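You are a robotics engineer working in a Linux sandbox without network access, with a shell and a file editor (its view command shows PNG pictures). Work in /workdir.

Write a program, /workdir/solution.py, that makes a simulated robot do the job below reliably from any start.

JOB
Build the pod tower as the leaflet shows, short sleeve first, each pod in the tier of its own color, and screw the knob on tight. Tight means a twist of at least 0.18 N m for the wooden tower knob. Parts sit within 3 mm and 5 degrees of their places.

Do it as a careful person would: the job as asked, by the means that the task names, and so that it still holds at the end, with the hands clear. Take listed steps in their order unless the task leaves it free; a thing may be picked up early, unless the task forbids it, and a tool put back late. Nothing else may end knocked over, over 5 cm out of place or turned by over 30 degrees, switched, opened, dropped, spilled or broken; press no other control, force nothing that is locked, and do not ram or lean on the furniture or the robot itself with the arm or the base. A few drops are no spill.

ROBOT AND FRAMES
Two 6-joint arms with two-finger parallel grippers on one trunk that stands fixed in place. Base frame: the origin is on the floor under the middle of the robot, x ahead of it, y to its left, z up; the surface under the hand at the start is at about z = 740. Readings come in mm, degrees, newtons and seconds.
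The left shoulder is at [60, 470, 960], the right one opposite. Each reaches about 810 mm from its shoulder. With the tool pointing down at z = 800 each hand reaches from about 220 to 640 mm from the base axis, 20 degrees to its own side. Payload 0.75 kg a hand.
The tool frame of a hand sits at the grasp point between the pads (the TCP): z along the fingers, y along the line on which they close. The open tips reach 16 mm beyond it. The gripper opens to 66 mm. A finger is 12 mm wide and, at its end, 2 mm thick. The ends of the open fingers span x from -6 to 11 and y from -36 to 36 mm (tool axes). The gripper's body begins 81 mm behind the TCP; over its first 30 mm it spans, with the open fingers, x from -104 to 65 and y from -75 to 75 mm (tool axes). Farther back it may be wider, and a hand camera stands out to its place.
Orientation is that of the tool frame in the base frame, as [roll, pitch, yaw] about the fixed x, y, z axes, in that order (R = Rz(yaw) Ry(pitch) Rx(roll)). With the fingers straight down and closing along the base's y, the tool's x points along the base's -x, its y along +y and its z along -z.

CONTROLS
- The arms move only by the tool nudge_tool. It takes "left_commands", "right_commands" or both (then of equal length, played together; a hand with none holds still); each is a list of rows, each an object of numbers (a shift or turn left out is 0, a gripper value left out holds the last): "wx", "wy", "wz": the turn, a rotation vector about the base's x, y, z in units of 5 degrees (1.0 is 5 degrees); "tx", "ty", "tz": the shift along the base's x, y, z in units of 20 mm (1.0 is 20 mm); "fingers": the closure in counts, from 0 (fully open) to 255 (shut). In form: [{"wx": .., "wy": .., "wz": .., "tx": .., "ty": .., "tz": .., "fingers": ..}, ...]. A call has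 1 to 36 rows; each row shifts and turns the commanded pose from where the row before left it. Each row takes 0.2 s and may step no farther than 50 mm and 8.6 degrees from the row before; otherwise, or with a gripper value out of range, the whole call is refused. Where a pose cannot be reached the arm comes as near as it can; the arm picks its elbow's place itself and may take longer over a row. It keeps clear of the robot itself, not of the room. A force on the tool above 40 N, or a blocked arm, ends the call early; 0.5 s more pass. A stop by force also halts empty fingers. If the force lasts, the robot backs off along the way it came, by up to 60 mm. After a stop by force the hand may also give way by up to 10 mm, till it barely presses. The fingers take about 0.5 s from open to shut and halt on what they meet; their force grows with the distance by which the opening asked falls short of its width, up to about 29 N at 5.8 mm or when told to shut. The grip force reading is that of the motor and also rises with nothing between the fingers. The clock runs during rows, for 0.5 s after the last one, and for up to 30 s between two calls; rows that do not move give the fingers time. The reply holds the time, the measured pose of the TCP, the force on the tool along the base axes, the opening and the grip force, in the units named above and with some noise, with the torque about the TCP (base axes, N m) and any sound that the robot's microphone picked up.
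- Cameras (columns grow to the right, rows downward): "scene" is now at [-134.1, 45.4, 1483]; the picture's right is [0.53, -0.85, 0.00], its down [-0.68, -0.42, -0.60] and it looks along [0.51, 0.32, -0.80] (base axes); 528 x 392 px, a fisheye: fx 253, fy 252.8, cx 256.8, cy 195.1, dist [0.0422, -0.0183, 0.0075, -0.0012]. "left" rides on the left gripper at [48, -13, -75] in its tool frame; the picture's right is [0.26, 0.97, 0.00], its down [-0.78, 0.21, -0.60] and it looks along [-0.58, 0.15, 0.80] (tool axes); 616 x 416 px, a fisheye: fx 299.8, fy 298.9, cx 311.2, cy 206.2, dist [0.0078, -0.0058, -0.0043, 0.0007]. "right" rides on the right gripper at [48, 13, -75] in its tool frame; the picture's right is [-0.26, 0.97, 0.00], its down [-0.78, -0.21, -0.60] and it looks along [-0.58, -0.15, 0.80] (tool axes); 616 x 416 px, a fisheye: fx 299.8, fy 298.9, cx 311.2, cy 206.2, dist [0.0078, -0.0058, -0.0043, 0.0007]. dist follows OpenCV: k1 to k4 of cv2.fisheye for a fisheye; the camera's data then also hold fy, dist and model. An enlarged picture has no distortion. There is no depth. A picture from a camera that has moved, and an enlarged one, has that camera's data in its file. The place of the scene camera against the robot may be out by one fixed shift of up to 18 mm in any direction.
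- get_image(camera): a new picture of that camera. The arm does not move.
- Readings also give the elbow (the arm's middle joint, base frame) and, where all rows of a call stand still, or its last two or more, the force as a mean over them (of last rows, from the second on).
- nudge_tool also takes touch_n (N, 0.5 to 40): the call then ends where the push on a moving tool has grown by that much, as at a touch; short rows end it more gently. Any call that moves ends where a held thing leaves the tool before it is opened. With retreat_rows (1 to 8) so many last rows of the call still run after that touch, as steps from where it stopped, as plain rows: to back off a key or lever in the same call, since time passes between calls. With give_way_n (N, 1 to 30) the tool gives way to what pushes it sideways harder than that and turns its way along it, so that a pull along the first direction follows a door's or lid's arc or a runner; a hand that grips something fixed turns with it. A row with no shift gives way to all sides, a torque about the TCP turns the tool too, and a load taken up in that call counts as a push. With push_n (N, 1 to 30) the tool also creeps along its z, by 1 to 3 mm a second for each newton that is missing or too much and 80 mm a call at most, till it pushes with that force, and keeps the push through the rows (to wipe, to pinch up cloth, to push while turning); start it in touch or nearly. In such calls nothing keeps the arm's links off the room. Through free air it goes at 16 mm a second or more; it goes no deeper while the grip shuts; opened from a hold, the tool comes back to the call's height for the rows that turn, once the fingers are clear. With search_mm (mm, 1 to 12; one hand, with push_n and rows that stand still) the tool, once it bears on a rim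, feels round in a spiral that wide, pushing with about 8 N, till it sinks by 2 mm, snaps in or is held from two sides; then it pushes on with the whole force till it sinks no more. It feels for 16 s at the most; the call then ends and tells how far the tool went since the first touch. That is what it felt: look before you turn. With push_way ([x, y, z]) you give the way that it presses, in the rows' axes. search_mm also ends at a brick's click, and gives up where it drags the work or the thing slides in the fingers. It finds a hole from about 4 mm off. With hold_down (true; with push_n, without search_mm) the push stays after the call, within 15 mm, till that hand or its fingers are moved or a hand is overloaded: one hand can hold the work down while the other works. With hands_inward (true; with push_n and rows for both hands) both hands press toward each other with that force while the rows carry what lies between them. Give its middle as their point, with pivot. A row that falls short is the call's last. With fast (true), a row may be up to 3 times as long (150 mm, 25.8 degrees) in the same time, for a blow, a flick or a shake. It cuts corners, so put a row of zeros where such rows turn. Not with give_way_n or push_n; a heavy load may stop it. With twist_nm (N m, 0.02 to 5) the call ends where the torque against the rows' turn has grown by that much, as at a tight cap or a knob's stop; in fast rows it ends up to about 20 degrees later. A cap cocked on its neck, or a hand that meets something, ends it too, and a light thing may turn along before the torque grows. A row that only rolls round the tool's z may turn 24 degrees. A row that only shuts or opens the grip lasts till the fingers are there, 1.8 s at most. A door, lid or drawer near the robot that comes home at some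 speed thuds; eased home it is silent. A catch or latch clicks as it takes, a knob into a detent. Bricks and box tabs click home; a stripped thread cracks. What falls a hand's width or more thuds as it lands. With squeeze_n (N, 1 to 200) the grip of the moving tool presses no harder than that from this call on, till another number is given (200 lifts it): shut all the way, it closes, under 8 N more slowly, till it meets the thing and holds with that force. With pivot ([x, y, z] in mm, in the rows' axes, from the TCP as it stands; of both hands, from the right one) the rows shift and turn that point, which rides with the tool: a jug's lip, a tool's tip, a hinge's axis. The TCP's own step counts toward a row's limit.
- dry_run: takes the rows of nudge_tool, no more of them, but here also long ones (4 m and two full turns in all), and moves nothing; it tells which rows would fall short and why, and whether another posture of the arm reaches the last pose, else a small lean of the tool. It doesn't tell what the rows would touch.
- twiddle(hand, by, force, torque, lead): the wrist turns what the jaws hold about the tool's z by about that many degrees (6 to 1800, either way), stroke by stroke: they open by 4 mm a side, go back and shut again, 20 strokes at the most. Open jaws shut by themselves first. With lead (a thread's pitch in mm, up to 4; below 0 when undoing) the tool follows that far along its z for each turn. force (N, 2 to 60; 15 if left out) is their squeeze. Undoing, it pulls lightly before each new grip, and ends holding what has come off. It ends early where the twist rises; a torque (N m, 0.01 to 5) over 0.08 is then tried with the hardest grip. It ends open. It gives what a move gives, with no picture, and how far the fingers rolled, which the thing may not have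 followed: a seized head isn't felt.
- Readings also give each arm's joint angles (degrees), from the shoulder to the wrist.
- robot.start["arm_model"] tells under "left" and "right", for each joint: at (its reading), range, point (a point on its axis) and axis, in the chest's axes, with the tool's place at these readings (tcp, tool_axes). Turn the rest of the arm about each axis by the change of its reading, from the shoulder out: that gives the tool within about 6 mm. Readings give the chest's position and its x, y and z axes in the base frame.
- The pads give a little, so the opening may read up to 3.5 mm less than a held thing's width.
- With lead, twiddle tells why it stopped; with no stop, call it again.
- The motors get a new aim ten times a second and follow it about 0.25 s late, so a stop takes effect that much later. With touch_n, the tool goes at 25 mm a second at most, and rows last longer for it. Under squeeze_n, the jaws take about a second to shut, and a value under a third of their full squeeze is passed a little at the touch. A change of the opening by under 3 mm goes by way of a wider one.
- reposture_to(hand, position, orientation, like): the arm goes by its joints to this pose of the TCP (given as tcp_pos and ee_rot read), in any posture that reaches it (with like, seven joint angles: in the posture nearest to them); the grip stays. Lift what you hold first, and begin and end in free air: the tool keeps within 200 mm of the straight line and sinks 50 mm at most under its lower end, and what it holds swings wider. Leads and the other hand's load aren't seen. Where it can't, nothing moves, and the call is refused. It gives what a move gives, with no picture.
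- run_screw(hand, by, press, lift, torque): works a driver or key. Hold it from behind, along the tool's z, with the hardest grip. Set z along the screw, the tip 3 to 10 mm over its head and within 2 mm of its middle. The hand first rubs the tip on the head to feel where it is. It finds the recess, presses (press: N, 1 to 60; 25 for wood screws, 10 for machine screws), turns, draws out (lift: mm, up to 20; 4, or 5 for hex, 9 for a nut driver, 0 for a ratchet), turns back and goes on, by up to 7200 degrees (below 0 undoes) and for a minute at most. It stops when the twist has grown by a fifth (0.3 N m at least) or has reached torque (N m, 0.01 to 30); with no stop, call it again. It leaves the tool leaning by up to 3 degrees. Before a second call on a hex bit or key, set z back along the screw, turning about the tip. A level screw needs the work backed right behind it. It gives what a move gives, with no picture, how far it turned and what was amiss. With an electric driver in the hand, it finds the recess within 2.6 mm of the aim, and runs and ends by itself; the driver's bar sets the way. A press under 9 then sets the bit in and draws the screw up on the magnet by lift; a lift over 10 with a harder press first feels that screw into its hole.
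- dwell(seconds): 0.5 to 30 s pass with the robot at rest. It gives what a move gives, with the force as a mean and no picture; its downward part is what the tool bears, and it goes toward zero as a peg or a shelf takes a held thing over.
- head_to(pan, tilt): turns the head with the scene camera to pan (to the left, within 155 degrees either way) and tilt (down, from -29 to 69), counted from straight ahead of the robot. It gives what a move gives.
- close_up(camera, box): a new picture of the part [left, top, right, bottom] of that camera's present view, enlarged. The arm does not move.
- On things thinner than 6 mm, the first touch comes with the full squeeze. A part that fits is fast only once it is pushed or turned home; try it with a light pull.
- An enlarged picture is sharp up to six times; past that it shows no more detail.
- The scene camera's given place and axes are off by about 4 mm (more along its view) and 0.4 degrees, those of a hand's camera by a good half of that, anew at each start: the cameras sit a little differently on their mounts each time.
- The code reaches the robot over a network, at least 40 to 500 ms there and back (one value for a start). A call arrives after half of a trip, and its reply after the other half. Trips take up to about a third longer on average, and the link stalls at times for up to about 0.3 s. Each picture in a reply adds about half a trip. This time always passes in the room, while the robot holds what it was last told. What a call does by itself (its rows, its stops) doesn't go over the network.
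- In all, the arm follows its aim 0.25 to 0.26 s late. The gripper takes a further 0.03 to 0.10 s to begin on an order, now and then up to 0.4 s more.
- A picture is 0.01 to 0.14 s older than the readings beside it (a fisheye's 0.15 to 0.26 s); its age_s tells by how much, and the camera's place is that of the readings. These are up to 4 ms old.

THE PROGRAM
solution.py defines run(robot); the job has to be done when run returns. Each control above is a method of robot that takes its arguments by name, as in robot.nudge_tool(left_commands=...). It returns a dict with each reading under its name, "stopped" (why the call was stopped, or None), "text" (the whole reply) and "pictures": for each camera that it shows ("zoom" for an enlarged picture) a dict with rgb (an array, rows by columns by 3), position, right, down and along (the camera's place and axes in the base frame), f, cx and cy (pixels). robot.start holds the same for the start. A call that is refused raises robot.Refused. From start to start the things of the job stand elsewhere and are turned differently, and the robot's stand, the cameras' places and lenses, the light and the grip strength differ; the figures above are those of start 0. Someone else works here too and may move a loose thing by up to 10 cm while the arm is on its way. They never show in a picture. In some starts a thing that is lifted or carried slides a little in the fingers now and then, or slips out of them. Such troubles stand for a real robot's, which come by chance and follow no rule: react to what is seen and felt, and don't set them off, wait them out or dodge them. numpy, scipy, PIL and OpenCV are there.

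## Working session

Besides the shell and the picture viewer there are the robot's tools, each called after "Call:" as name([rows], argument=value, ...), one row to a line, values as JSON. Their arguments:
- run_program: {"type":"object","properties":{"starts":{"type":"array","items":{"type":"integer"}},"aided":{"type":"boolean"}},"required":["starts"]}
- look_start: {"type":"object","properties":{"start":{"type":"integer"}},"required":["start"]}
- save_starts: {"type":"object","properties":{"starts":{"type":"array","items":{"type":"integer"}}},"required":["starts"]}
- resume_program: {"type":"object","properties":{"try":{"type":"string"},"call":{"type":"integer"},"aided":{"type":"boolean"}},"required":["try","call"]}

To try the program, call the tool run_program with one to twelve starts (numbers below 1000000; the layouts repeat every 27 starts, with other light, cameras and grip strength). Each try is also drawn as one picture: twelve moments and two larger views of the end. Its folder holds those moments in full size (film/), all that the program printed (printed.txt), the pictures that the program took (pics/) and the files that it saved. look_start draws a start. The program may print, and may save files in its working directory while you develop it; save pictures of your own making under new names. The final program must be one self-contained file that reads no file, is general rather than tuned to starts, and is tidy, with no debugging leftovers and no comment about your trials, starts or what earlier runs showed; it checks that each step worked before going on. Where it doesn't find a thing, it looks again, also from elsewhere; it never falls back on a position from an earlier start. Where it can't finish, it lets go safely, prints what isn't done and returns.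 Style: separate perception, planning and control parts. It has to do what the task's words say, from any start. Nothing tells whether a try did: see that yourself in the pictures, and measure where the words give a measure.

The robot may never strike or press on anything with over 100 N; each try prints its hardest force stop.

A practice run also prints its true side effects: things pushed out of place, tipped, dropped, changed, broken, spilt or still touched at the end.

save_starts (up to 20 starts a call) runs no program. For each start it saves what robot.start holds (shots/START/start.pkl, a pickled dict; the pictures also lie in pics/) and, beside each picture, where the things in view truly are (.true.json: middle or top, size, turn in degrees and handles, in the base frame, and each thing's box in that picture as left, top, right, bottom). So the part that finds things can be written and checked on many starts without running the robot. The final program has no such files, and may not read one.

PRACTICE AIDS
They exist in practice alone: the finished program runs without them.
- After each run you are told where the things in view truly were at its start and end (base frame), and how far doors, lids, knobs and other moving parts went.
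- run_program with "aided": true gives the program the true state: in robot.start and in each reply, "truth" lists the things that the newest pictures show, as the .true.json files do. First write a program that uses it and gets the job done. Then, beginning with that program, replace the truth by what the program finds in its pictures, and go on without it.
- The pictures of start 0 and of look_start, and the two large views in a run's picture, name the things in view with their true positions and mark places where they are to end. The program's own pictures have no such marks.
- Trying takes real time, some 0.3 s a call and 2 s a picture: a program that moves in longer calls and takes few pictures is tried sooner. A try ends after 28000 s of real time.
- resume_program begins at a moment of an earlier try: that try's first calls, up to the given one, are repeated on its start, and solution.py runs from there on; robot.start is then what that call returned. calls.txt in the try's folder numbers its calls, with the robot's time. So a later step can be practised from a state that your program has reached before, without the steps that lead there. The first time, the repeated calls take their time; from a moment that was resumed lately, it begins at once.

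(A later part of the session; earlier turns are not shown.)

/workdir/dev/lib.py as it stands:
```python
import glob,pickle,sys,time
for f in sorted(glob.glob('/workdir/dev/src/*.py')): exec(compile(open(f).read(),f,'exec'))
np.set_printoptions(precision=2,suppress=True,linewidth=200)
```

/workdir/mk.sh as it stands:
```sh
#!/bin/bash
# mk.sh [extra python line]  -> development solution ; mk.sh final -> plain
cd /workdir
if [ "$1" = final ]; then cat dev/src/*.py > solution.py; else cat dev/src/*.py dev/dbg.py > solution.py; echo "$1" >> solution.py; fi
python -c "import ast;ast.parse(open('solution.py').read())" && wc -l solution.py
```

```bash
cd /workdir && sleep 400; cut -c1-200 /tmp/v8.out; cat dev/dbg.py
```

```text
0 ok 22 moves 15s [red pod to 349,-52 lean 0] gpL0>340,280 gpL20>460,360 kL0>440,440 ssL10>400,320 dragL>366,71 [green pod to 413,287 lean 75] [green pod to 489,175 lean 179] gpL55(c5)>441,220/lean75
1 ok 18 moves 12s [knob to 326,-87 lean 71] kR12>460,-360 dragR>369,-142 [short sleeve to 499,-79 lean 90] [green pod to 385,-334 lean 75]
2 ok 17 moves 14s dragR>414,87 [knob to 568,-158 lean 179] kR40>311,185/lean90 kL45(c5)>320,200
3 ok 16 moves 18s [knob to 521,-199 lean 71] kR22>280,180
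4 ok 20 moves 11s [ferrule to 300,-69 lean 0] dragR>414,90 kL0>460,240 [red tier to 614,190 lean 0] [red tier to 616,180 lean 0] [green tier to 515,-30 lean 0] [knob to 442,256 lean 0]
5 ok 19 moves 13s [red pod to 307,70 lean 0] kL0>300,200 ssL10>420,220 rpL0>440,340 dragR>379,70 [red pod to 316,-279 lean 75]
6 ok 22 moves 10s [red pod to 549,-186 lean 0] gpR10>420,-360 kR0>400,-280 fR0>500,-380 rpR10>580,-360 dragL>465,-133 rtL30>560,520 rpL0>420,120 gpL10>420,120
7 ok 19 moves 20s [green pod to 245,-22 lean 0] rpR0>360,-200 dragR>354,-49 kR50>500,-220 [red pod to 457,-32 lean 179] rpR40>378,-210/lean75
8 ok 18 moves 14s [red pod to 330,-91 lean 0] gpL0>340,280 ssL0>380,220 dragL>369,77 kL0>440,360
9 ok 18 moves 16s [green pod to 333,217 lean 0] ssL0>380,280 lsR10>360,-140 dragL>375,75 kL40>460,420
10 ok 21 moves 20s [long sleeve to 380,56 lean 0] lsL0>340,240 dragL>382,75 kL50>520,240 [red pod to 415,-154 lean 75] [red pod to 459,166 lean 179] rpL50(c5)>459,209/lean90 rpL27>440,220
11 ok 21 moves 15s [green pod to 381,55 lean 0] gpL0>460,280 kL10>300,220 ssL0>400,420 gpL10>320,-80 dragL>372,78 [red pod to 460,-145 lean 179] rpR55(c6)>421,-140/lean75
12 ok 19 moves 15s [green pod to 316,-56 lean 0] kR0>420,-320 [green pod to 382,-22 lean 179] gpR55(c5)>290,41/lean75 dragR>392,-77 gpL24>300,120
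13 ok 16 moves 11s [red pod to 325,-1 lean 0] dragL>375,102 [red tier to 541,157 lean 0]
14 ok 17 moves 14s [red pod to 471,-196 lean 0] lsR0>460,-300 dragL>388,-89 kR40>460,-380
15 ok 18 moves 13s [green pod to 359,-180 lean 0] ssR0>380,-260 gpR0>400,-400 dragR>376,-72 kR40>560,-480
16 ok 17 moves 17s [knob to 359,154 lean 134] kL35>373,231/lean71 dragL>400,90 kL17>400,400
17 ok 18 moves 15s [red pod to 397,108 lean 0] ssL0>400,240 rpL0>360,320 dragL>356,95 kL30>480,400
18 ok 19 moves 18s [green pod to 280,-14 lean 0] kL10>340,280 ssL0>300,200 dragL>386,77 [red pod to 319,-59 lean 179] rpL40(c6)>431,220/lean90
19 ok 21 moves 43s [red tier to 620,237 lean 0] rpL0>540,340 rpL0>420,420 dragR>424,127 kR0>340,-20 [long sleeve to 341,87 lean 90] lsL10>476,313/lean90 [green pod to 438,2 lean 75]
20 ok 19 moves 17s [red pod to 356,8 lean 0] rpL0>340,240 ssL0>420,240 rpL0>440,380 dragL>383,72 kL40>540,400
21 ok 19 moves 14s [green pod to 435,-105 lean 0] fR10>480,-240 lsL0>340,160 gpR0>500,-320 dragL>384,-73 kR0>440,-380
22 ok 20 moves 12s [green pod to 407,-47 lean 0] gpR0>300,-220 kR20>460,-280 gpR0>360,-300 dragL>378,-83 [green tier to 523,-99 lean 0] [green tier to 582,-64 lean 0]
23 ok 19 moves 19s [green tier to 588,-62 lean 0] rpL0>480,400 gpL0>400,540 dragL>373,72 kR40>300,200 [red pod to 480,19 lean 0]


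# ---------------- development wrapper ----------------
import pickle, time, traceback, os
np.set_printoptions(precision=1, suppress=True, linewidth=220)
NM={'pod tower foot':'foot','short spacer sleeve':'short sleeve','long spacer sleeve':'long sleeve','red tower tier':'red tier','green tower tier':'green tier','dark roast pod':'red pod','decaf pod':'green pod','brass ferrule':'ferrule','wooden tower knob':'knob'}
class D: fresh=False; fumble=None; fumbles=0; n=0; t=0; truth={}; f=None; depth=0; b=None; last=None; dumps=0; t0=time.time()
def log(*a):
    if D.f is None: D.f=open('log.txt','w')
    print('%4d %5.0f '%(D.n,D.t)+'  '*D.depth+' '.join(str(x) for x in a),file=D.f,flush=True)
class Proxy:
    def __init__(s,r): s.r=r; s.start=r.start; s.Refused=r.Refused; D.last=r.start
    def __getattr__(s,name):
        f=getattr(s.r,name)
        def g(**kw):
            drop=False
            if name=='nudge_tool' and D.fumble is not None and D.b:
                key=[k for k in kw if k.endswith('_commands')][0]; rows=kw[key]; arm=D.b.arms[key[:-9]]
                if arm.load and len(rows)>6 and len(kw)==1:
                    if D.fumble<len(rows):
                        k=min(D.fumble,29); rows=[dict(x) for x in rows[:k+2]]; rows[k]['fingers']=float(max(0,255*(1-(held_width(arm.load)+22)/66)))
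                        kw={key:rows+[{'tx':0.}]*3+[{'fingers':255.}]}; drop=True; D.fumble=None
                    else: D.fumble-=len(rows)
            try: r=f(**kw)
            except s.r.Refused as e:
                log('REFUSED',name,e); raise
            if D.t>LIMIT: raise Stuck('dev time limit')
            D.n+=1; D.t=r.get('t',D.t); D.last=r
            if 'truth' in r and r.get('pictures'): D.truth=r['truth']
            if drop: r['stopped']='FUMBLE at %s'%np.array(r[arm.hand+'_tcp_pos'])
            if r.get('stopped'): log('STOP',r['stopped'])
            for k in r:
                if 'reach' in k or 'sound' in k or 'heard' in k: log('NOTE',k,r[k])
            return r
        return g
def tr(kind,near):
    c=[t for t in (D.truth or []) if NM.get(t['name'])==kind]
    if not c: return None
    return min(c,key=lambda t:norm(np.array(t['centre'])-near))
def cmp(part):
    t=tr(part.kind,part.middle)
    if t is None: return ''
    d=part.middle-np.array(t['centre'])
    if part.kind=='foot': d[2]=0
    if part.kind=='foot': d=(part.pose.to_world([0,0,POST_TOP])-[*t['centre'][:2],909])
    return 'err %s'%d+(' yaw %.1f'%wrap(part.pose.yaw-t['yaw'],90) if part.shape.square else '')+(' lean %.1f/%.0f'%(part.pose.lean,t.get('tilt',0)) if part.pose.lean>0.5 or t.get('tilt') else '')
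def show(x):
    if isinstance(x,Arm): return x.hand
    if isinstance(x,Part): return '%s@%s'%(x.kind,x.pose.p)
    if isinstance(x,Pose): return 'P%s t%.0f'%(x.p,180-x.lean)
    if isinstance(x,Transfer): return 'T(%s tilt%.0f cost%.1f %s)'%(show(x.part)+' ENDWISE'*bool(held_endwise(x.part.at(x.grip.inv()))),180-(x.part.pose@x.grip).lean,x.cost,show(x.placing))
    if isinstance(x,Placing): return 'Pl(%s %s %s rel%d)'%(x.hand,x.seat.on,x.goal.p,x.release)
    if isinstance(x,Site): return 'Site(%s %s %s)'%(x.pose.p,x.hand,[p.kind for p in x.blockers])
    if isinstance(x,(list,tuple)): return '['+' '.join(show(y) for y in x[:4])+']'
    if isinstance(x,(float,np.floating)): return '%.2f'%x
    if isinstance(x,np.ndarray) and x.size<9: return str(x)
    if isinstance(x,(str,int,bool,np.bool_,type(None))): return str(x)
    return type(x).__name__
def trace(owner,name,after=None,enter=True):
    f=getattr(owner,name) if owner else globals()[name]
    def g(*a,**k):
        args=a[1:] if owner and owner is not Arm else a
        head=name+' '+(' '.join(show(x) for x in args) if enter else show(args[1]) if name=='sight_part' else '')
        if enter: log(head)
        D.depth+=1; c=time.process_time()
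        try: r=f(*a,**k)
        finally: D.depth-=1
        t=after and after(a,r); c=time.process_time()-c
        if t is not None and t is not False and t is not np.False_: log('=>' if enter else head+' =>',t,'(%.0fs)'%c if c>2 else '')
        return r
    if owner: setattr(owner,name,g)
    else: globals()[name]=g
def dump(name,obj):
    pickle.dump(obj,open('%s_%04d.pkl'%(name,D.n),'wb'))
def lite(v): return (v.camera,[(p.kind,p.pose,None if p.kind!='fingers' else p.shape) for p in v.screens])
def flat(parts): return [(p.kind,p.pose) for p in parts]
def after_survey(a,r):
    b=a[0]; w=b.world
    s='tower %d loose %d missing %s'%(len(w.tower),len(w.loose),w.missing(b.loads))
    if D.truth and w.tower:
        s+=' | foot '+cmp(w.foot)+' skews %s'%['%.1f/%s'%(w.skew(p),tr(p.kind,p.middle) and tr('foot',p.middle) and wrap(tr(p.kind,p.middle)['yaw']-tr('foot',p.middle)['yaw'],90)) for p in w.tower[1:] if p.shape.square]
        bad=[(p.kind,cmp(p)) for p in w.loose if tr(p.kind,p.middle) and norm(p.middle-tr(p.kind,p.middle)['centre'])>10]
        if bad: s+=' | BAD %s'%bad
        for k in set(w.missing(b.loads)): s+=' | TRUE %s %s'%(k,[(t['centre'],t.get('tilt')) for t in D.truth if NM.get(t['name'])==k and all(norm(p.middle-t['centre'])>12 for p in w.parts if p.kind==k)])
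        s+=''.join(' | FALLEN %s lean %.0f'%(show(p),p.pose.lean) for p in w.loose if p.pose.lean>5 or w.perched(p))+' change %d'%np.sum(b.change)*bool(np.sum(b.change))
    save_state(b)
    return s
def save_state(b):
    w=b.world
    st=dict(n=D.n,models={h:a.model.__dict__ for h,a in b.arms.items()},corr=b.eyes.correction,tower=flat(w.tower),loose=flat(w.loose),table=np.packbits(w.table),shape=w.table.shape,
        strangers=w.strangers,scene=b.surveyed[0].camera,truth=D.truth,clutter=(w.clutter/20).astype(np.uint8),loads={h:(a.load and (a.load.kind,a.load.pose)) for h,a in b.arms.items()},
        misc={k:v for k,v in b.__dict__.items() if isinstance(v,(int,float,bool,np.bool_))})
    import gzip; gzip.open('state_%04d.pkl.gz'%D.n,'wb',compresslevel=1).write(pickle.dumps(plain(st)))
def plain(x):
    if isinstance(x,Pose): return ('POSE',x.p,x.R)
    if isinstance(x,Part): return ('PART',x.kind,plain(x.pose),[s.corners for s in x.shape.solids] if x.kind=='fingers' else None)
    if isinstance(x,Camera): return ('CAM',plain(x.__dict__))
    if isinstance(x,Sight): return ('VIEW',plain(x.camera),plain(x.screens))
    if isinstance(x,World): return ('WORLD',x.table,(x.clutter/20).astype(np.uint8),plain(x.tower),plain(x.loose))
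    if isinstance(x,dict): return {k:plain(v) for k,v in x.items()}
    if isinstance(x,list): return [plain(v) for v in x]
    if isinstance(x,tuple): return tuple(plain(v) for v in x)
    return x
def unplain(x):
    if isinstance(x,tuple) and x and isinstance(x[0],str):
        if x[0]=='POSE': return Pose(x[1],x[2])
        if x[0]=='PART':
            if x[3] is None: return Part(x[1],unplain(x[2]))
            return fingers_at(unplain(x[2]),2*abs(x[3][0][:,1]).min()-(len(x[3])>2))
        if x[0]=='CAM':
            c=Camera.__new__(Camera); c.__dict__.update(unplain(x[1])); return c
        if x[0]=='VIEW': return View(unplain(x[1]),unplain(x[2]))
        if x[0]=='WORLD': return World(x[1],x[2].astype(np.float32)*20,x[2]>0,unplain(x[3]),unplain(x[4]))
    if isinstance(x,dict): return {k:unplain(v) for k,v in x.items()}
    if isinstance(x,list): return [unplain(v) for v in x]
    if isinstance(x,tuple): return tuple(unplain(v) for v in x)
    return x
def keep(name,a,r):
    if KEEP: pickle.dump(plain((a,r,D.truth)),open('%s_%04d.pkl'%(name,D.n),'wb'))
    return ''
AIMED={}; FUMBLE={}; MAXF=5; LIMIT=2200; KEEP=True; MOVES=[]
def install():
    for n in ('pick','place','drag','turn_knob','seek','resume_knob','catch_thread'):
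        if hasattr(Builder,n): trace(Builder,n)
    trace(Builder,'survey',after_survey,False); trace(Builder,'set_up',after_survey,False)
    for n in ('stroke','tighten'): trace(Builder,n,lambda a,r:'%s twist %.2f q5 %.0f z %.1f'%(r,a[1].twist,a[1].q[5],a[1].tool.p[2]),False)
    trace(Arm,'settle',lambda a,r:'%s miss %s'%(r,-a[0].miss(a[1],a[2])),False)
    trace(Arm,'glide',lambda a,r:'%s miss %s'%(r,-a[0].miss(a[1],a[2])),False)
    trace(Arm,'lower',lambda a,r:'%s miss %s F %s'%(r,a[0].tool.p-a[1].p,a[0].reply[a[0].hand+'_ft_force']),False)
    trace(Arm,'fingers',lambda a,r:a[1]==0 and a[0].opening,False)
    trace(None,'choose_site',lambda a,r:show(r),False)
    trace(None,'sight_part',lambda a,r:'%.2f moved %s %s'%(r[1],r[0].pose.p-a[1].pose.p,cmp(r[0]))+keep('part',a,r),False)
    trace(None,'sight_load',lambda a,r:'%.2f moved %s turned %s %s'%(r[1],r[0].middle-a[2].middle,turn_of(r[0].pose.R@a[2].pose.R.T),cmp(r[0].moved(a[1])))+keep('load',a,r),False)
    trace(None,'sight_tower',lambda a,r:'%.2f tip moved %s yaw %.1f %s'%(r[1],r[0].to_world(a[1].tip)-a[1].tip,r[0].yaw,cmp(a[2].moved(r[0])))+keep('tower',a,r),False)
    trace(None,'seating',lambda a,r:r[1]>0.4 and '%.2f moved %s yaw %.1f %s'%(r[1],r[0].pose.p-a[2].pose.p,wrap(r[0].pose.yaw-a[2].pose.yaw,90),cmp(r[0])),False)
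    pk=Builder.pick
    def pick(s,plan):
        D.fumble=None; fresh=plan.part.pose.lean<5 and not s.world.perched(plan.part); pk(s,plan)
        rng=np.random.default_rng(int(abs(s.arms['left'].q[0])*1e4+D.n))
        if rng.random()<FUMBLE.get(plan.part.kind.split()[-1],0) and plan.part.pose.lean<5 and D.fumbles<MAXF: D.fumble=int(rng.integers(2,45)); D.fumbles+=1
        D.fresh=fresh
    Builder.pick=pick
    pl=Builder.place
    def place(s,placing):
        arm=s.arms[placing.hand]; rng=np.random.default_rng(int(abs(s.arms['left'].q[0])*1e4+D.n))
        if D.fresh and rng.random()<AIMED.get(arm.load.kind.split()[-1],0) and D.fumbles<MAXF and s.setbacks==0:
            for _ in range(60):
                ts=[p for p in s.world.parts if p.shape.square]+[s.world.foot]*2+[s.world.parts[rng.integers(len(s.world.parts))]]
                t=ts[rng.integers(len(ts))]; mid=arm.load.moved(arm.tool).middle
                tool=arm.tool.shifted((t.middle+[*rng.uniform(-1,1,2)*(t.shape.radius*0.55),0]-mid)*[1,1,0]); need=rng.uniform(9,25)
                while s.planner.room.leeway(tool,arm.opening+22,arm.load)<need and tool.p[2]<1100: tool=tool.shifted(5*UP)
                if s.planner.strain(arm.hand,tool)<3:
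                    D.fumbles+=1; s.travel(arm,arm.model.joints(tool)); log('FUMBLE over',show(t),'from',arm.load.moved(arm.tool).middle)
                    arm.fingers(min(66,arm.load.shape.width+22)); arm.fingers(0); s.require(arm,True,''); break
        D.fresh=False
        return pl(s,placing)
    Builder.place=place
    trace(None,'find_stray',lambda a,r:'%.2f %s %s places %d'%(r[1],show(r[0]),cmp(r[0]),len(a[2]))+keep('stray',a,r),False); trace(Builder,'inspect')
    for n in ('plan_nearing','plan_making_room','plan_standing','plan_moving_out','plan_setting_down'): trace(None,n,lambda a,r:show(r),False)
    trace(Builder,'straighten'); trace(Arm,'haul',lambda a,r:'miss %s'%(a[0].tool.p-a[1].p),False)
    fo=Arm.follow
    def follow(s,path,rest=0,contact=False,**o):
        if not np.isfinite(path).all(): log('NAN PATH'); return False
        q0=s.q; _,aim,slack=s.rows_along(path); r=fo(s,path,rest,contact,**o)
        if len(path)==1 and contact and rest==2 or len(path)==0: log('creep q5 %.1f twist %.2f'%(s.q[5],s.twist))
        MOVES.append((D.n,s.hand,q0,np.array(path),aim,slack,s.q,contact,s.load and s.load.kind,rest,r,s.reply[s.hand+'_ft_force'],s.reply[s.hand+'_ft_torque'])); return r
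    Arm.follow=follow
    init=Builder.__init__
    def new(s,*a): init(s,*a); D.b=s
    Builder.__init__=new
    si=Setback.__init__
    def sinit(s,*a): si(s,*a); log('SETBACK',*a)
    Setback.__init__=sinit
def load_state(b,path):
    import gzip; st=unplain(pickle.loads(gzip.open(path).read())); D.n=st['n']
    for h,a in b.arms.items():
        a.model.__dict__.update(st['models'][h]); a.load=st['loads'][h] and Part(*st['loads'][h])
    b.eyes.correction=st['corr']; b.__dict__.update(st['misc'])
    b.believe(World(np.unpackbits(st['table'])[:np.prod(st['shape'])].reshape(st['shape'])>0,st['clutter'].astype(np.float32)*20,st.get('strangers',st['clutter']>0),[Part(*p) for p in st['tower']],[Part(*p) for p in st['loose']]))
    return st
RESUME=None
_run=run
def run(robot):
    install()
    if RESUME:
        def set_up(b): b.eyes.face_table(); load_state(b,RESUME); b.surveyed=b.eyes.scene(),b.world
        Builder.set_up=set_up
    try: _run(Proxy(robot))
    except Exception:
        log(traceback.format_exc()); print(traceback.format_exc()[-700:])
    pickle.dump(MOVES,open('moves.pkl','wb'))
    import resource; log('END real %.0f cpu %.0f mem %d'%(time.time()-D.t0,time.process_time(),resource.getrusage(0).ru_maxrss//1024))
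```

```bash
cd /workdir && sleep 45; cut -c1-60 /tmp/v8.out | tail -4; ./mk.sh final; rm -rf /tmp/src_034; cp -r dev/src /tmp/src_034; df -h /workdir /tmp | tail -2
```

```text
21 ok 19 moves 14s [green pod to 435,-105 lean 0] fR10>480,-
22 ok 20 moves 12s [green pod to 407,-47 lean 0] gpR0>300,-2
23 ok 19 moves 19s [green tier to 588,-62 lean 0] rpL0>480,4
24 STUCK move the knob 17 moves 66s [green pod to 395,-130 l
2435 solution.py
/dev/vda        252G  7.5G   74G  10% /
/dev/vda        252G  7.5G   74G  10% /
```

Call:
run_program(starts=[120,121,122,123,124,125])

```text
start 120: the program ran to its end; ended at 1246 s after 586 calls; force stops 0; side effects: none; picture: runs/034_start120/film.png
truly, at the start (base frame, mm): pod tower foot middle [533.0, -74.0, 824.0], turned -164.0 degrees; short spacer sleeve middle [432.0, 65.0, 754.0], turned 44.0 degrees; red tower tier middle [560.0, 150.0, 752.0], turned 1.0 degrees; dark roast pod middle [354.0, 60.0, 762.0], turned 88.0 degrees; dark roast pod middle [290.0, -238.0, 762.0], turned 33.0 degrees; dark roast pod middle [378.0, -254.0, 762.0], turned 38.0 degrees; dark roast pod middle [309.0, 360.0, 762.0], turned -104.0 degrees; long spacer sleeve middle [288.0, 227.0, 767.0], turned -68.0 degrees; green tower tier middle [531.0, -298.0, 752.0], turned -151.0 degrees; decaf pod middle [380.0, -50.0, 762.0], turned 161.0 degrees; decaf pod middle [587.0, 262.0, 762.0], turned -109.0 degrees; decaf pod middle [414.0, 182.0, 762.0], turned 132.0 degrees; decaf pod middle [304.0, -366.0, 762.0], turned -10.0 degrees; brass ferrule middle [280.0, -39.0, 746.0], turned 173.0 degrees; wooden tower knob middle [361.0, -124.0, 757.0], turned -47.0 degrees; rosemary carton middle [470.0, -495.0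, 751.0], turned -5.0 degrees
truly, at the end (base frame, mm): pod tower foot middle [400.0, -80.0, 824.0], turned -165.0 degrees; red tower tier middle [400.0, -80.0, 794.0], turned -74.0 degrees; dark roast pod middle [424.0, -38.0, 782.0], turned -47.0 degrees; dark roast pod middle [442.0, -104.0, 782.0], turned -9.0 degrees; dark roast pod middle [358.0, -57.0, 782.0], turned 73.0 degrees; dark roast pod middle [376.0, -121.0, 782.0], turned 2.0 degrees; green tower tier middle [400.0, -79.0, 872.0], turned -75.0 degrees; decaf pod middle [359.0, -55.0, 860.0], turned -171.0 degrees; decaf pod middle [442.0, -103.0, 860.0], turned 158.0 degrees; decaf pod middle [424.0, -37.0, 860.0], turned -21.0 degrees; decaf pod middle [376.0, -120.0, 860.0], turned -154.0 degrees; brass ferrule middle [401.0, -80.0, 890.0], turned 154.0 degrees; wooden tower knob middle [400.0, -80.0, 913.0], turned 126.0 degrees; whole shallot middle [322.0, -501.0, 755.0], turned -20.0 degrees; brown mailer left inner wall middle [393.0, -611.0, 741.0], turned to 0.0 degrees (shut 90.0, open 0.0); brown mailer left front ear middle [293.0, -684.0, 741.0], turned to -0.0 degrees (shut 90.0, open 0.0)
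truly, parts that move: brown mailer left inner wall turns from 90 (shut) to 0 (open) degrees: 0 at the start, 0 to 0 on the way, 0 at the end; brown mailer left front ear turns from 90 (shut) to 0 (open) degrees: -0 at the start, -0 to -0 on the way, -0 at the end
The tower is built and the knob is tight.

start 121: the program ran to its end; ended at 1285 s after 551 calls; force stops 0; side effects: none; picture: runs/034_start121/film.png
truly, at the start (base frame, mm): pod tower foot middle [437.0, 146.0, 824.0], turned 179.0 degrees; short spacer sleeve middle [581.0, 138.0, 754.0], turned 96.0 degrees; red tower tier middle [594.0, 277.0, 752.0], turned 0.0 degrees; dark roast pod middle [434.0, -80.0, 762.0], turned -127.0 degrees; dark roast pod middle [563.0, -199.0, 762.0], turned -150.0 degrees; dark roast pod middle [389.0, -171.0, 762.0], turned -57.0 degrees; dark roast pod middle [312.0, 80.0, 762.0], turned -46.0 degrees; long spacer sleeve middle [363.0, -44.0, 767.0], turned -178.0 degrees; green tower tier middle [580.0, -62.0, 752.0], turned 75.0 degrees; decaf pod middle [312.0, -124.0, 762.0], turned 71.0 degrees; decaf pod middle [378.0, 484.0, 762.0], turned 8.0 degrees; decaf pod middle [453.0, 433.0, 762.0], turned 69.0 degrees; decaf pod middle [523.0, -293.0, 762.0], turned -147.0 degrees; brass ferrule middle [597.0, 81.0, 746.0], turned 130.0 degrees; wooden tower knob middle [464.0, 302.0, 757.0], turned 129.0 degrees; whole shallot middle [372.0, -401.0, 755.0], turned -20.0 degrees
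truly, at the end (base frame, mm): pod tower foot middle [354.0, 60.0, 824.0], turned 177.0 degrees; red tower tier middle [354.0, 60.0, 794.0], turned -2.0 degrees; dark roast pod middle [322.0, 96.0, 782.0], turned 126.0 degrees; dark roast pod middle [386.0, 26.0, 782.0], turned -105.0 degrees; dark roast pod middle [318.0, 28.0, 782.0], turned 150.0 degrees; dark roast pod middle [390.0, 92.0, 782.0], turned -122.0 degrees; long spacer sleeve middle [354.0, 61.0, 833.0], turned -134.0 degrees; green tower tier middle [354.0, 60.0, 872.0], turned 86.0 degrees; decaf pod middle [386.0, 24.0, 860.0], turned -53.0 degrees; decaf pod middle [322.0, 96.0, 860.0], turned 168.0 degrees; decaf pod middle [317.0, 28.0, 860.0], turned -9.0 degrees; decaf pod middle [390.0, 92.0, 860.0], turned -16.0 degrees; brass ferrule middle [354.0, 60.0, 890.0], turned 79.0 degrees; wooden tower knob middle [354.0, 60.0, 913.0], turned 16.0 degrees; brown mailer left front ear middle [343.0, -584.0, 741.0], turned to -0.0 degrees (shut 90.0, open 0.0); whole shallot middle [372.0, -401.0, 755.0], turned -20.0 degrees
truly, parts that move: brown mailer left front ear turns from 90 (shut) to 0 (open) degrees: -0 at the start, -0 to -0 on the way, -0 at the end; brown mailer left inner wall turns from 90 (shut) to 0 (open) degrees: 0 at the start, 0 to 0 on the way, 0 at the end
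Setback: the red tier slipped out of the fingers.
The tower is built and the knob is tight.

start 122: the program ran to its end; ended at 394 s after 132 calls; force stops 0; side effects: none; picture: runs/034_start122/film.png
truly, at the start (base frame, mm): pod tower foot middle [461.0, -52.0, 824.0], turned -93.0 degrees; short spacer sleeve middle [641.0, -179.0, 754.0], turned 19.0 degrees; red tower tier middle [541.0, 115.0, 752.0], turned -72.0 degrees; dark roast pod middle [659.0, 240.0, 762.0], turned -78.0 degrees; dark roast pod middle [350.0, -263.0, 762.0], turned 11.0 degrees; dark roast pod middle [408.0, -165.0, 762.0], turned -98.0 degrees; dark roast pod middle [314.0, 16.0, 762.0], turned 83.0 degrees; long spacer sleeve middle [311.0, -118.0, 767.0], turned 148.0 degrees; green tower tier middle [591.0, -316.0, 752.0], turned 1.0 degrees; decaf pod middle [576.0, -155.0, 762.0], turned -155.0 degrees; decaf pod middle [490.0, 305.0, 762.0], turned -100.0 degrees; decaf pod middle [369.0, 88.0, 762.0], turned 89.0 degrees; decaf pod middle [369.0, -360.0, 762.0], turned 135.0 degrees; brass ferrule middle [416.0, -242.0, 746.0], turned 2.0 degrees; wooden tower knob middle [606.0, -18.0, 757.0], turned -72.0 degrees; whole shallot middle [372.0, -551.0, 755.0], turned -20.0 degrees
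truly, at the end (base frame, mm): pod tower foot middle [422.0, -89.0, 824.0], turned -94.0 degrees; red tower tier middle [541.0, 115.0, 752.0], turned -72.0 degrees; dark roast pod middle [659.0, 240.0, 762.0], turned -78.0 degrees; dark roast pod middle [350.0, -263.0, 762.0], turned 11.0 degrees; dark roast pod middle [462.0, -320.0, 762.0], turned -142.0 degrees; dark roast pod middle [314.0, 16.0, 762.0], turned 83.0 degrees; long spacer sleeve middle [311.0, -118.0, 767.0], turned 148.0 degrees; green tower tier middle [591.0, -316.0, 752.0], turned 1.0 degrees; decaf pod middle [576.0, -155.0, 762.0], turned -155.0 degrees; decaf pod middle [490.0, 305.0, 762.0], turned -100.0 degrees; decaf pod middle [369.0, 88.0, 762.0], turned 89.0 degrees; decaf pod middle [369.0, -360.0, 762.0], turned 135.0 degrees; brass ferrule middle [416.0, -242.0, 746.0], turned 2.0 degrees; wooden tower knob middle [482.0, -239.0, 757.0], turned -162.0 degrees; whole shallot middle [372.0, -551.0, 755.0], turned -20.0 degrees; brown mailer left front ear middle [343.0, -734.0, 741.0], turned to -0.0 degrees (shut 90.0, open 0.0)
truly, parts that move: brown mailer left inner wall turns from 90 (shut) to 0 (open) degrees: 0 at the start, 0 to 0 on the way, 0 at the end; brown mailer left front ear turns from 90 (shut) to 0 (open) degrees: -0 at the start, -0 to -0 on the way, -0 at the end
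solution.py:741: RuntimeWarning: overflow encountered in multiply
  return np.maximum(CELL * cv2.distanceTransform((~cells).astype(np.uint8), cv2.DIST_L2, 5) - 0.5, 0)
Setback: found no way to move the short sleeve.
Setback: found no way to move the short sleeve.
Setback: found no way to move the short sleeve.
Setback: found no way to move the short sleeve.
Setback: found no way to move the short sleeve.
Setback: found no way to move the short sleeve.
Setback: found no way to move the short sleeve.
Setback: found no way to move the short sleeve.
Stopped: found no way to move the short sleeve. Not done: short sleeve, red tier, red pod, long sleeve, green tier, green pod, ferrule, knob, screwing the knob down tight.

start 123: the program ran to its end; ended at 1453 s after 657 calls; force stops 0; side effects: none; picture: runs/034_start123/film.png
truly, at the start (base frame, mm): pod tower foot middle [577.0, -117.0, 824.0], turned -166.0 degrees; short spacer sleeve middle [457.0, -186.0, 754.0], turned -141.0 degrees; red tower tier middle [572.0, 201.0, 752.0], turned 0.0 degrees; dark roast pod middle [430.0, 302.0, 762.0], turned -4.0 degrees; dark roast pod middle [630.0, -352.0, 762.0], turned 76.0 degrees; dark roast pod middle [318.0, -355.0, 762.0], turned 134.0 degrees; dark roast pod middle [424.0, 223.0, 762.0], turned -175.0 degrees; long spacer sleeve middle [312.0, 40.0, 767.0], turned -176.0 degrees; green tower tier middle [512.0, -286.0, 752.0], turned -175.0 degrees; decaf pod middle [348.0, -103.0, 762.0], turned 16.0 degrees; decaf pod middle [321.0, 229.0, 762.0], turned 95.0 degrees; decaf pod middle [371.0, 53.0, 762.0], turned -55.0 degrees; decaf pod middle [491.0, -414.0, 762.0], turned -50.0 degrees; brass ferrule middle [310.0,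 -195.0, 746.0], turned -65.0 degrees; wooden tower knob middle [566.0, 43.0, 757.0], turned 87.0 degrees
truly, at the end (base frame, mm): pod tower foot middle [361.0, -70.0, 824.0], turned -165.0 degrees; red tower tier middle [361.0, -70.0, 794.0], turned 14.0 degrees; dark roast pod middle [386.0, -29.0, 782.0], turned 146.0 degrees; dark roast pod middle [337.0, -110.0, 782.0], turned -149.0 degrees; dark roast pod middle [402.0, -95.0, 782.0], turned 18.0 degrees; dark roast pod middle [320.0, -45.0, 782.0], turned -39.0 degrees; long spacer sleeve middle [360.0, -70.0, 833.0], turned 110.0 degrees; green tower tier middle [361.0, -70.0, 872.0], turned 13.0 degrees; decaf pod middle [336.0, -111.0, 860.0], turned -178.0 degrees; decaf pod middle [320.0, -43.0, 860.0], turned -154.0 degrees; decaf pod middle [386.0, -30.0, 860.0], turned -27.0 degrees; decaf pod middle [402.0, -94.0, 860.0], turned -24.0 degrees; wooden tower knob middle [361.0, -70.0, 913.0], turned 120.0 degrees; whole shallot middle [372.0, -551.0, 755.0], turned -20.0 degrees; brown mailer left inner wall middle [443.0, -661.0, 741.0], turned to 0.0 degrees (shut 90.0, open 0.0); brown mailer left front ear middle [343.0, -734.0, 741.0], turned to -0.0 degrees (shut 90.0, open 0.0)
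truly, parts that move: brown mailer left inner wall turns from 90 (shut) to 0 (open) degrees: 0 at the start, 0 to 0 on the way, 0 at the end; brown mailer left front ear turns from 90 (shut) to 0 (open) degrees: -0 at the start, -0 to -0 on the way, -0 at the end
Setback: the short sleeve slipped out of the fingers.
Setback: the red tier is no longer where it was.
Setback: the green pod slipped out of the fingers.
Setback: could not seat the green pod as it now lies in the fingers.
Setback: could not catch the thread with the knob.
The tower is built and the knob is tight.

start 124: the program ran to its end; ended at 1193 s after 567 calls; force stops 0; side effects: none; picture: runs/034_start124/film.png
truly, at the start (base frame, mm): pod tower foot middle [441.0, 26.0, 824.0], turned 3.0 degrees; short spacer sleeve middle [291.0, 91.0, 754.0], turned 166.0 degrees; red tower tier middle [555.0, 215.0, 752.0], turned 72.0 degrees; dark roast pod middle [285.0, 170.0, 762.0], turned 6.0 degrees; dark roast pod middle [304.0, -24.0, 762.0], turned 110.0 degrees; dark roast pod middle [611.0, 32.0, 762.0], turned 170.0 degrees; dark roast pod middle [425.0, 291.0, 762.0], turned -92.0 degrees; long spacer sleeve middle [264.0, -108.0, 767.0], turned -144.0 degrees; green tower tier middle [525.0, -140.0, 752.0], turned -6.0 degrees; decaf pod middle [333.0, -197.0, 762.0], turned 170.0 degrees; decaf pod middle [466.0, 407.0, 762.0], turned 158.0 degrees; decaf pod middle [323.0, 322.0, 762.0], turned -146.0 degrees; decaf pod middle [469.0, -304.0, 762.0], turned 95.0 degrees; brass ferrule middle [299.0, -266.0, 746.0], turned -38.0 degrees; wooden tower knob middle [420.0, 159.0, 757.0], turned 39.0 degrees; whole shallot middle [322.0, -451.0, 755.0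], turned -20.0 degrees
truly, at the end (base frame, mm): pod tower foot middle [390.0, 75.0, 824.0], turned 2.0 degrees; red tower tier middle [390.0, 75.0, 794.0], turned 85.0 degrees; dark roast pod middle [359.0, 112.0, 782.0], turned 78.0 degrees; dark roast pod middle [353.0, 44.0, 782.0], turned 3.0 degrees; dark roast pod middle [421.0, 37.0, 782.0], turned -8.0 degrees; green tower tier middle [390.0, 75.0, 872.0], turned 90.0 degrees; decaf pod middle [424.0, 42.0, 860.0], turned 65.0 degrees; decaf pod middle [356.0, 41.0, 860.0], turned -50.0 degrees; decaf pod middle [423.0, 110.0, 860.0], turned 153.0 degrees; decaf pod middle [356.0, 109.0, 860.0], turned -144.0 degrees; brass ferrule middle [390.0, 74.0, 890.0], turned -142.0 degrees; wooden tower knob middle [390.0, 75.0, 913.0], turned -158.0 degrees; whole shallot middle [322.0, -451.0, 755.0], turned -20.0 degrees; brown mailer left front ear middle [293.0, -634.0, 741.0], turned to -0.0 degrees (shut 90.0, open 0.0); brown mailer left inner wall middle [393.0, -561.0, 741.0], turned to 0.0 degrees (shut 90.0, open 0.0); brown mailer left wall top middle [393.0, -595.0, 741.0], turned to 0.0 degrees (shut 90.0, open 0.0)
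truly, parts that move: brown mailer left front ear turns from 90 (shut) to 0 (open) degrees: -0 at the start, -0 to -0 on the way, -0 at the end; brown mailer left inner wall turns from 90 (shut) to 0 (open) degrees: 0 at the start, 0 to 0 on the way, 0 at the end; brown mailer left wall top turns from 90 (shut) to 0 (open) degrees: 0 at the start, 0 to 0 on the way, 0 at the end
solution.py:741: RuntimeWarning: overflow encountered in multiply
  return np.maximum(CELL * cv2.distanceTransform((~cells).astype(np.uint8), cv2.DIST_L2, 5) - 0.5, 0)
The tower is built and the knob is tight.

start 125: the program ran to its end; ended at 1233 s after 543 calls; force stops 0; side effects: none; picture: runs/034_start125/film.png
truly, at the start (base frame, mm): pod tower foot middle [511.0, 98.0, 824.0], turned -88.0 degrees; short spacer sleeve middle [328.0, 57.0, 754.0], turned 156.0 degrees; red tower tier middle [579.0, 269.0, 752.0], turned -92.0 degrees; dark roast pod middle [470.0, 488.0, 762.0], turned 99.0 degrees; dark roast pod middle [309.0, -190.0, 762.0], turned 148.0 degrees; dark roast pod middle [644.0, 97.0, 762.0], turned -120.0 degrees; dark roast pod middle [335.0, 123.0, 762.0], turned 1.0 degrees; long spacer sleeve middle [459.0, 302.0, 767.0], turned -117.0 degrees; green tower tier middle [584.0, -91.0, 752.0], turned -89.0 degrees; decaf pod middle [389.0, -32.0, 762.0], turned 90.0 degrees; decaf pod middle [397.0, 393.0, 762.0], turned -147.0 degrees; decaf pod middle [662.0, 395.0, 762.0], turned 84.0 degrees; decaf pod middle [513.0, -218.0, 762.0], turned -162.0 degrees; brass ferrule middle [326.0, 225.0, 746.0], turned 48.0 degrees; wooden tower knob middle [454.0, -75.0, 757.0], turned 81.0 degrees; whole shallot middle [372.0, -401.0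, 755.0], turned -20.0 degrees
truly, at the end (base frame, mm): pod tower foot middle [360.0, 91.0, 824.0], turned -87.0 degrees; red tower tier middle [360.0, 91.0, 794.0], turned 3.0 degrees; dark roast pod middle [328.0, 57.0, 782.0], turned 15.0 degrees; dark roast pod middle [396.0, 59.0, 782.0], turned 47.0 degrees; dark roast pod middle [324.0, 123.0, 782.0], turned 153.0 degrees; dark roast pod middle [392.0, 127.0, 782.0], turned 166.0 degrees; long spacer sleeve middle [360.0, 92.0, 833.0], turned 140.0 degrees; green tower tier middle [361.0, 92.0, 872.0], turned 3.0 degrees; decaf pod middle [325.0, 125.0, 860.0], turned 17.0 degrees; decaf pod middle [393.0, 127.0, 860.0], turned -142.0 degrees; decaf pod middle [395.0, 59.0, 860.0], turned 40.0 degrees; decaf pod middle [327.0, 57.0, 860.0], turned 155.0 degrees; brass ferrule middle [360.0, 92.0, 890.0], turned 139.0 degrees; wooden tower knob middle [360.0, 91.0, 913.0], turned 34.0 degrees; brown mailer left front ear middle [343.0, -584.0, 741.0], turned to -0.0 degrees (shut 90.0, open 0.0); whole shallot middle [372.0, -401.0, 755.0], turned -20.0 degrees
truly, parts that move: brown mailer left front ear turns from 90 (shut) to 0 (open) degrees: -0 at the start, -0 to -0 on the way, -0 at the end
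The tower is built and the knob is tight.
```

```bash
cd /workdir && ls runs/034_start124 && ls runs/034_start124/pics | wc -l && tail -3 runs/034_start124/calls.txt | cut -c1-200; cat /tmp/v8.out | tail -3 | cut -c1-300
```

```text
calls.txt
film
film.png
pics
printed.txt
solution.py
296
565 1192.2 s close_up
566 1192.4 s close_up
567 1192.7 s close_up
24 STUCK move the knob 17 moves 66s [green pod to 395,-130 lean 0] fR10>480,-240 gpR0>380,-380 dragL>417,-88 ssL50>360,60
25 ok 24 moves 41s [red pod to 382,26 lean 0] kL0>400,460 fL0>540,420 lsL0>320,240 rpR10>340,-120 dragL>381,90 gtR40>400,-240 [knob to 414,178 lean 134] kL35>420,240 kL45(c5)>434,231/lean90 kL31>380,280
26 ok 19 moves 15s [red pod to 487,-19 lean 0] gpL0>480,340 kL0>460,420 ssL0>380,400 dragL>402,111 [green tier to 472,-21 lean 0]
```

View /workdir/runs/034_start124/film.png

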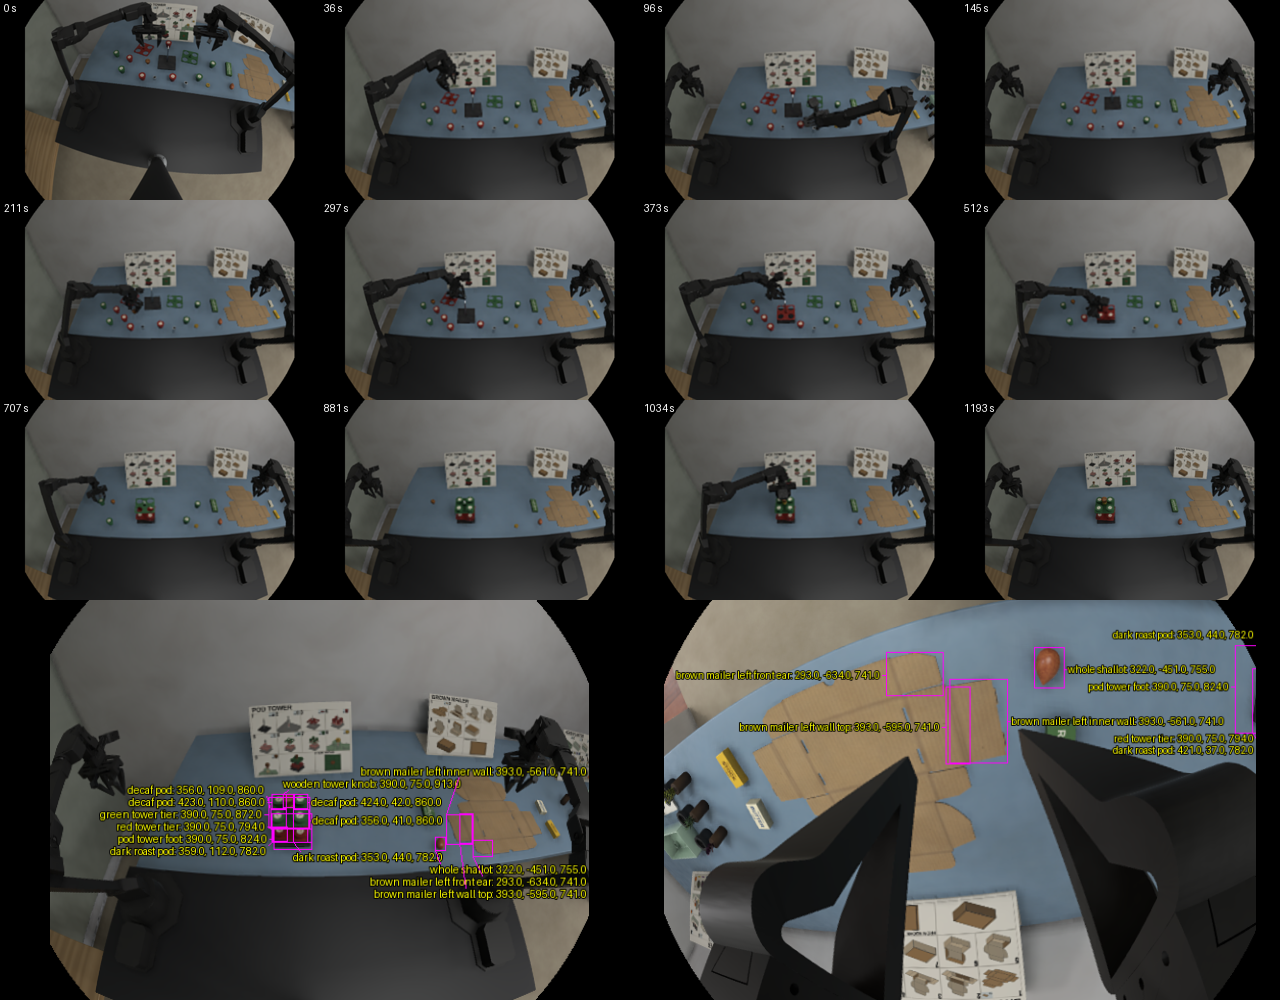

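View /workdir/runs/034_start122/film.png

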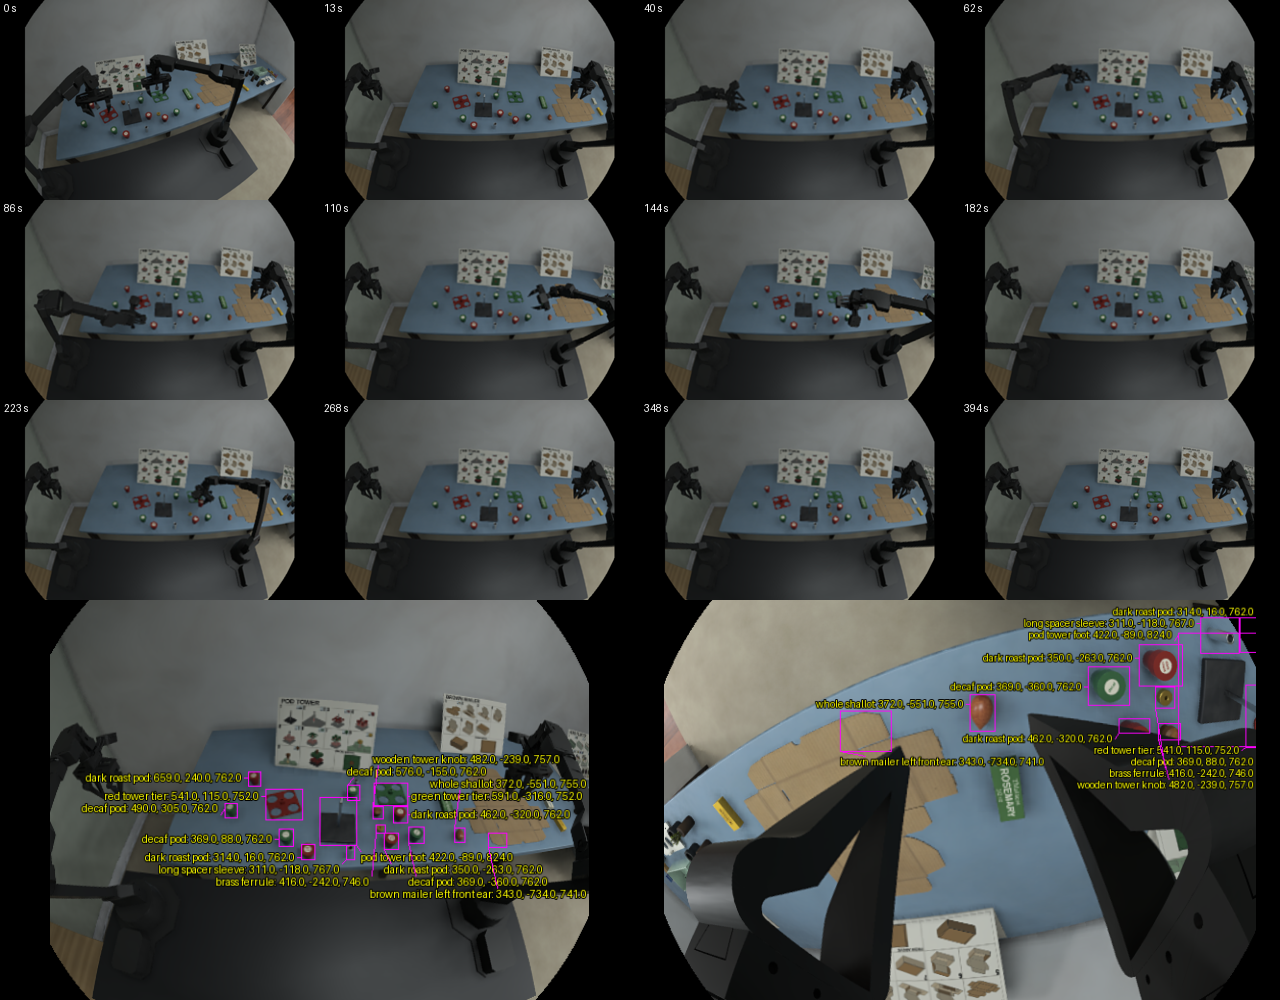

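```bash
cd /workdir && cat dev/dl.py; ls runs/034_start122/pics | head -50 | tr '\n' ' '; ls runs/034_start122/pics | tail -8; cat runs/034_start122/pics/$(ls runs/034_start122/pics | grep json | tail -1)
```

```text
exec(open('/workdir/dev/lib.py').read())
exec(open('/workdir/dev/dbg.py').read().split("RESUME=None")[0])
def ld(f): return unplain(pickle.load(open(f,'rb')))
def over(view,sets,k=2,crop=None):
    im=cv2.resize(np.clip((view.camera.rgb/255.)**0.7*255,0,255).astype(np.uint8),None,fx=k,fy=k,interpolation=cv2.INTER_CUBIC)
    allp=[]
    for parts,col in sets:
        px=view.edges(parts)[1]; allp.append(px)
        for u in px: cv2.circle(im,tuple((((u+0.5)*k-0.5)*16).astype(int).tolist()),18,col,-1,cv2.LINE_AA,4)
    if crop:
        px=np.concatenate(allp)*k; c=(px.min(0)+px.max(0))/2; h=int(np.ptp(px,axis=0).max()/2+crop)
        im=cv2.getRectSubPix(im,(2*h,2*h),tuple(c.tolist()))
    return im
def sheet(ims,ncol,w,out='/tmp/o.png'):
    ims=[cv2.resize(i,(w,int(w*i.shape[0]/i.shape[1])),interpolation=cv2.INTER_AREA) for i in ims]; h=max(i.shape[0] for i in ims)
    S=np.zeros((h*((len(ims)+ncol-1)//ncol),w*ncol,3),np.uint8)
    for n,i in enumerate(ims): S[n//ncol*h:n//ncol*h+i.shape[0],n%ncol*w:n%ncol*w+w]=i
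    cv2.imwrite(out,S[...,::-1])
def label(im,t):
    s=im.shape[1]/400; cv2.putText(im,t,(5,int(18*s)),0,0.55*s,(255,255,0),max(1,int(s)),cv2.LINE_AA); return im
import json,gzip,os
def pic(f):
    d=json.load(open(f[:-4]+'.json')); d['rgb']=cv2.imread(f)[...,::-1].copy(); return d
def state(run,n):
    st=unplain(pickle.loads(gzip.open('/workdir/runs/%s/state_%04d.pkl.gz'%(run,n)).read()))
    st['world']=World(np.unpackbits(st['table'])[:np.prod(st['shape'])].reshape(st['shape'])>0,st['clutter'].astype(np.float32)*20,st.get('strangers',st['clutter']>0),[Part(*p) for p in st['tower']],[Part(*p) for p in st['loose']])
    ms={}
    for h in HANDS: ms[h]=ArmModel(h); ms[h].__dict__.update(st['models'][h])
    st['models']=ms
    return st
def states(run): return sorted(int(f[-11:-7]) for f in glob.glob('/workdir/runs/%s/state_*'%run))
def scene_at(run,n):
    """the mosaic of the survey that ended with state n"""
    fs=sorted(glob.glob('/workdir/runs/%s/pics/*_zoom.png'%run),key=lambda f:int(os.path.basename(f).split('_')[0]))
    fs=[f for f in fs if json.load(open(f[:-4]+'.json'))['position'][2]>1400]
    k=states(run).index(n)+1; whole=sorted(glob.glob('/workdir/runs/%s/pics/*_scene.png'%run))[1]
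    c=state(run,n)['corr']; cams=[Camera(pic(f)) for f in [whole]+fs[3*k:3*k+3]]
    return View(mosaic([t.at(c@t.told) for t in cams]))
def plot_world(w,out='/tmp/o.png',marks=()):
    im=np.where(w.table[...,None],np.uint8([110,130,150]),np.uint8([40,40,40])); im=np.where((w.clutter>0)[...,None],np.uint8([200,200,200]),im)
    col={'red':(200,40,40),'green':(40,160,60),'dark':(0,0,0),'steel':(220,220,255),'brass':(240,200,0),'wood':(150,90,30)}
    for p in w.parts: im[footprint(p.corners)]=col[p.shape.paint]
    im=cv2.resize(im,None,fx=2,fy=2,interpolation=cv2.INTER_NEAREST)
    for m,c in marks: cv2.circle(im,tuple((cell_of(m)*2).astype(int).tolist()),3,c,-1)
    if out: cv2.imwrite(out,im[...,::-1])
    return im
def scene_at(run,n):
    st=state(run,n)
    if 'scene' in st: return View(st['scene'])
    calls=[int(l.split()[0]) for l in open('/workdir/runs/%s/calls.txt'%run) if 'close_up' in l or 'get_image' in l]
    fs=sorted(glob.glob('/workdir/runs/%s/pics/*.png'%run),key=lambda f:int(os.path.basename(f).split('_')[0]))[3:]
    fs=[f for c,f in zip(calls,fs) if c<=n and json.load(open(f[:-4]+'.json'))['position'][2]>1400]
    cams=[Camera(pic(f)) for f in fs[:1]+fs[-3:]]
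    return View(mosaic([t.at(st['corr']@t.told) for t in cams]))
def scat(x,y,c,name,w=460):
    im=np.full((w,w,3),255,np.uint8); lo=np.array([x.min(),y.min()]); hi=np.array([x.max(),y.max()])
    f=lambda a,b:(int(40+(a-lo[0])/(hi[0]-lo[0])*(w-50)),int(w-25-(b-lo[1])/(hi[1]-lo[1])*(w-45)))
    for t in np.linspace(0,1,6):
        v=lo+t*(hi-lo); p=f(*v); cv2.line(im,(p[0],0),(p[0],w),(230,230,230)); cv2.line(im,(0,p[1]),(w,p[1]),(230,230,230))
        cv2.putText(im,'%.0f'%v[0],(p[0]-20,w-5),0,0.4,(0,0,0)); cv2.putText(im,'%.0f'%v[1],(0,p[1]+4),0,0.4,(0,0,0))
    for k in np.argsort(c): cv2.circle(im,f(x[k],y[k]),2 if c[k] else 1,(255,0,0) if c[k] else (150,150,150),-1)
    cv2.putText(im,name,(60,14),0,0.5,(0,0,255)); return im
000_left.json 000_left.png 000_right.json 000_right.png 000_scene.json 000_scene.png 001_left.json 001_left.png 002_right.json 002_right.png 009_scene.json 009_scene.png 010_zoom.json 010_zoom.png 011_zoom.json 011_zoom.png 012_zoom.json 012_zoom.png 015_left.json 015_left.png 018_left.json 018_left.png 021_left.json 021_left.png 024_left.json 024_left.png 027_left.json 027_left.png 032_left.json 032_left.png 036_left.json 036_left.png 039_left.json 039_left.png 042_left.json 042_left.png 046_right.json 046_right.png 049_right.json 049_right.png 052_right.json 052_right.png 056_right.json 056_right.png 059_right.json 059_right.png 065_right.json 065_right.png 069_right.json 069_right.png 162_zoom.json
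162_zoom.png
163_zoom.json
163_zoom.png
165_zoom.json
165_zoom.png
166_zoom.json
166_zoom.png
{"position": [-115.3, -0.2, 1490.5], "right": [-0.0018, -1.0, 0.0], "down": [-0.7435, 0.0013, -0.6687], "along": [0.6687, -0.0012, -0.7435], "f": 713.8, "cx": 632.4, "cy": 209.1, "age_s": 0.175}
```

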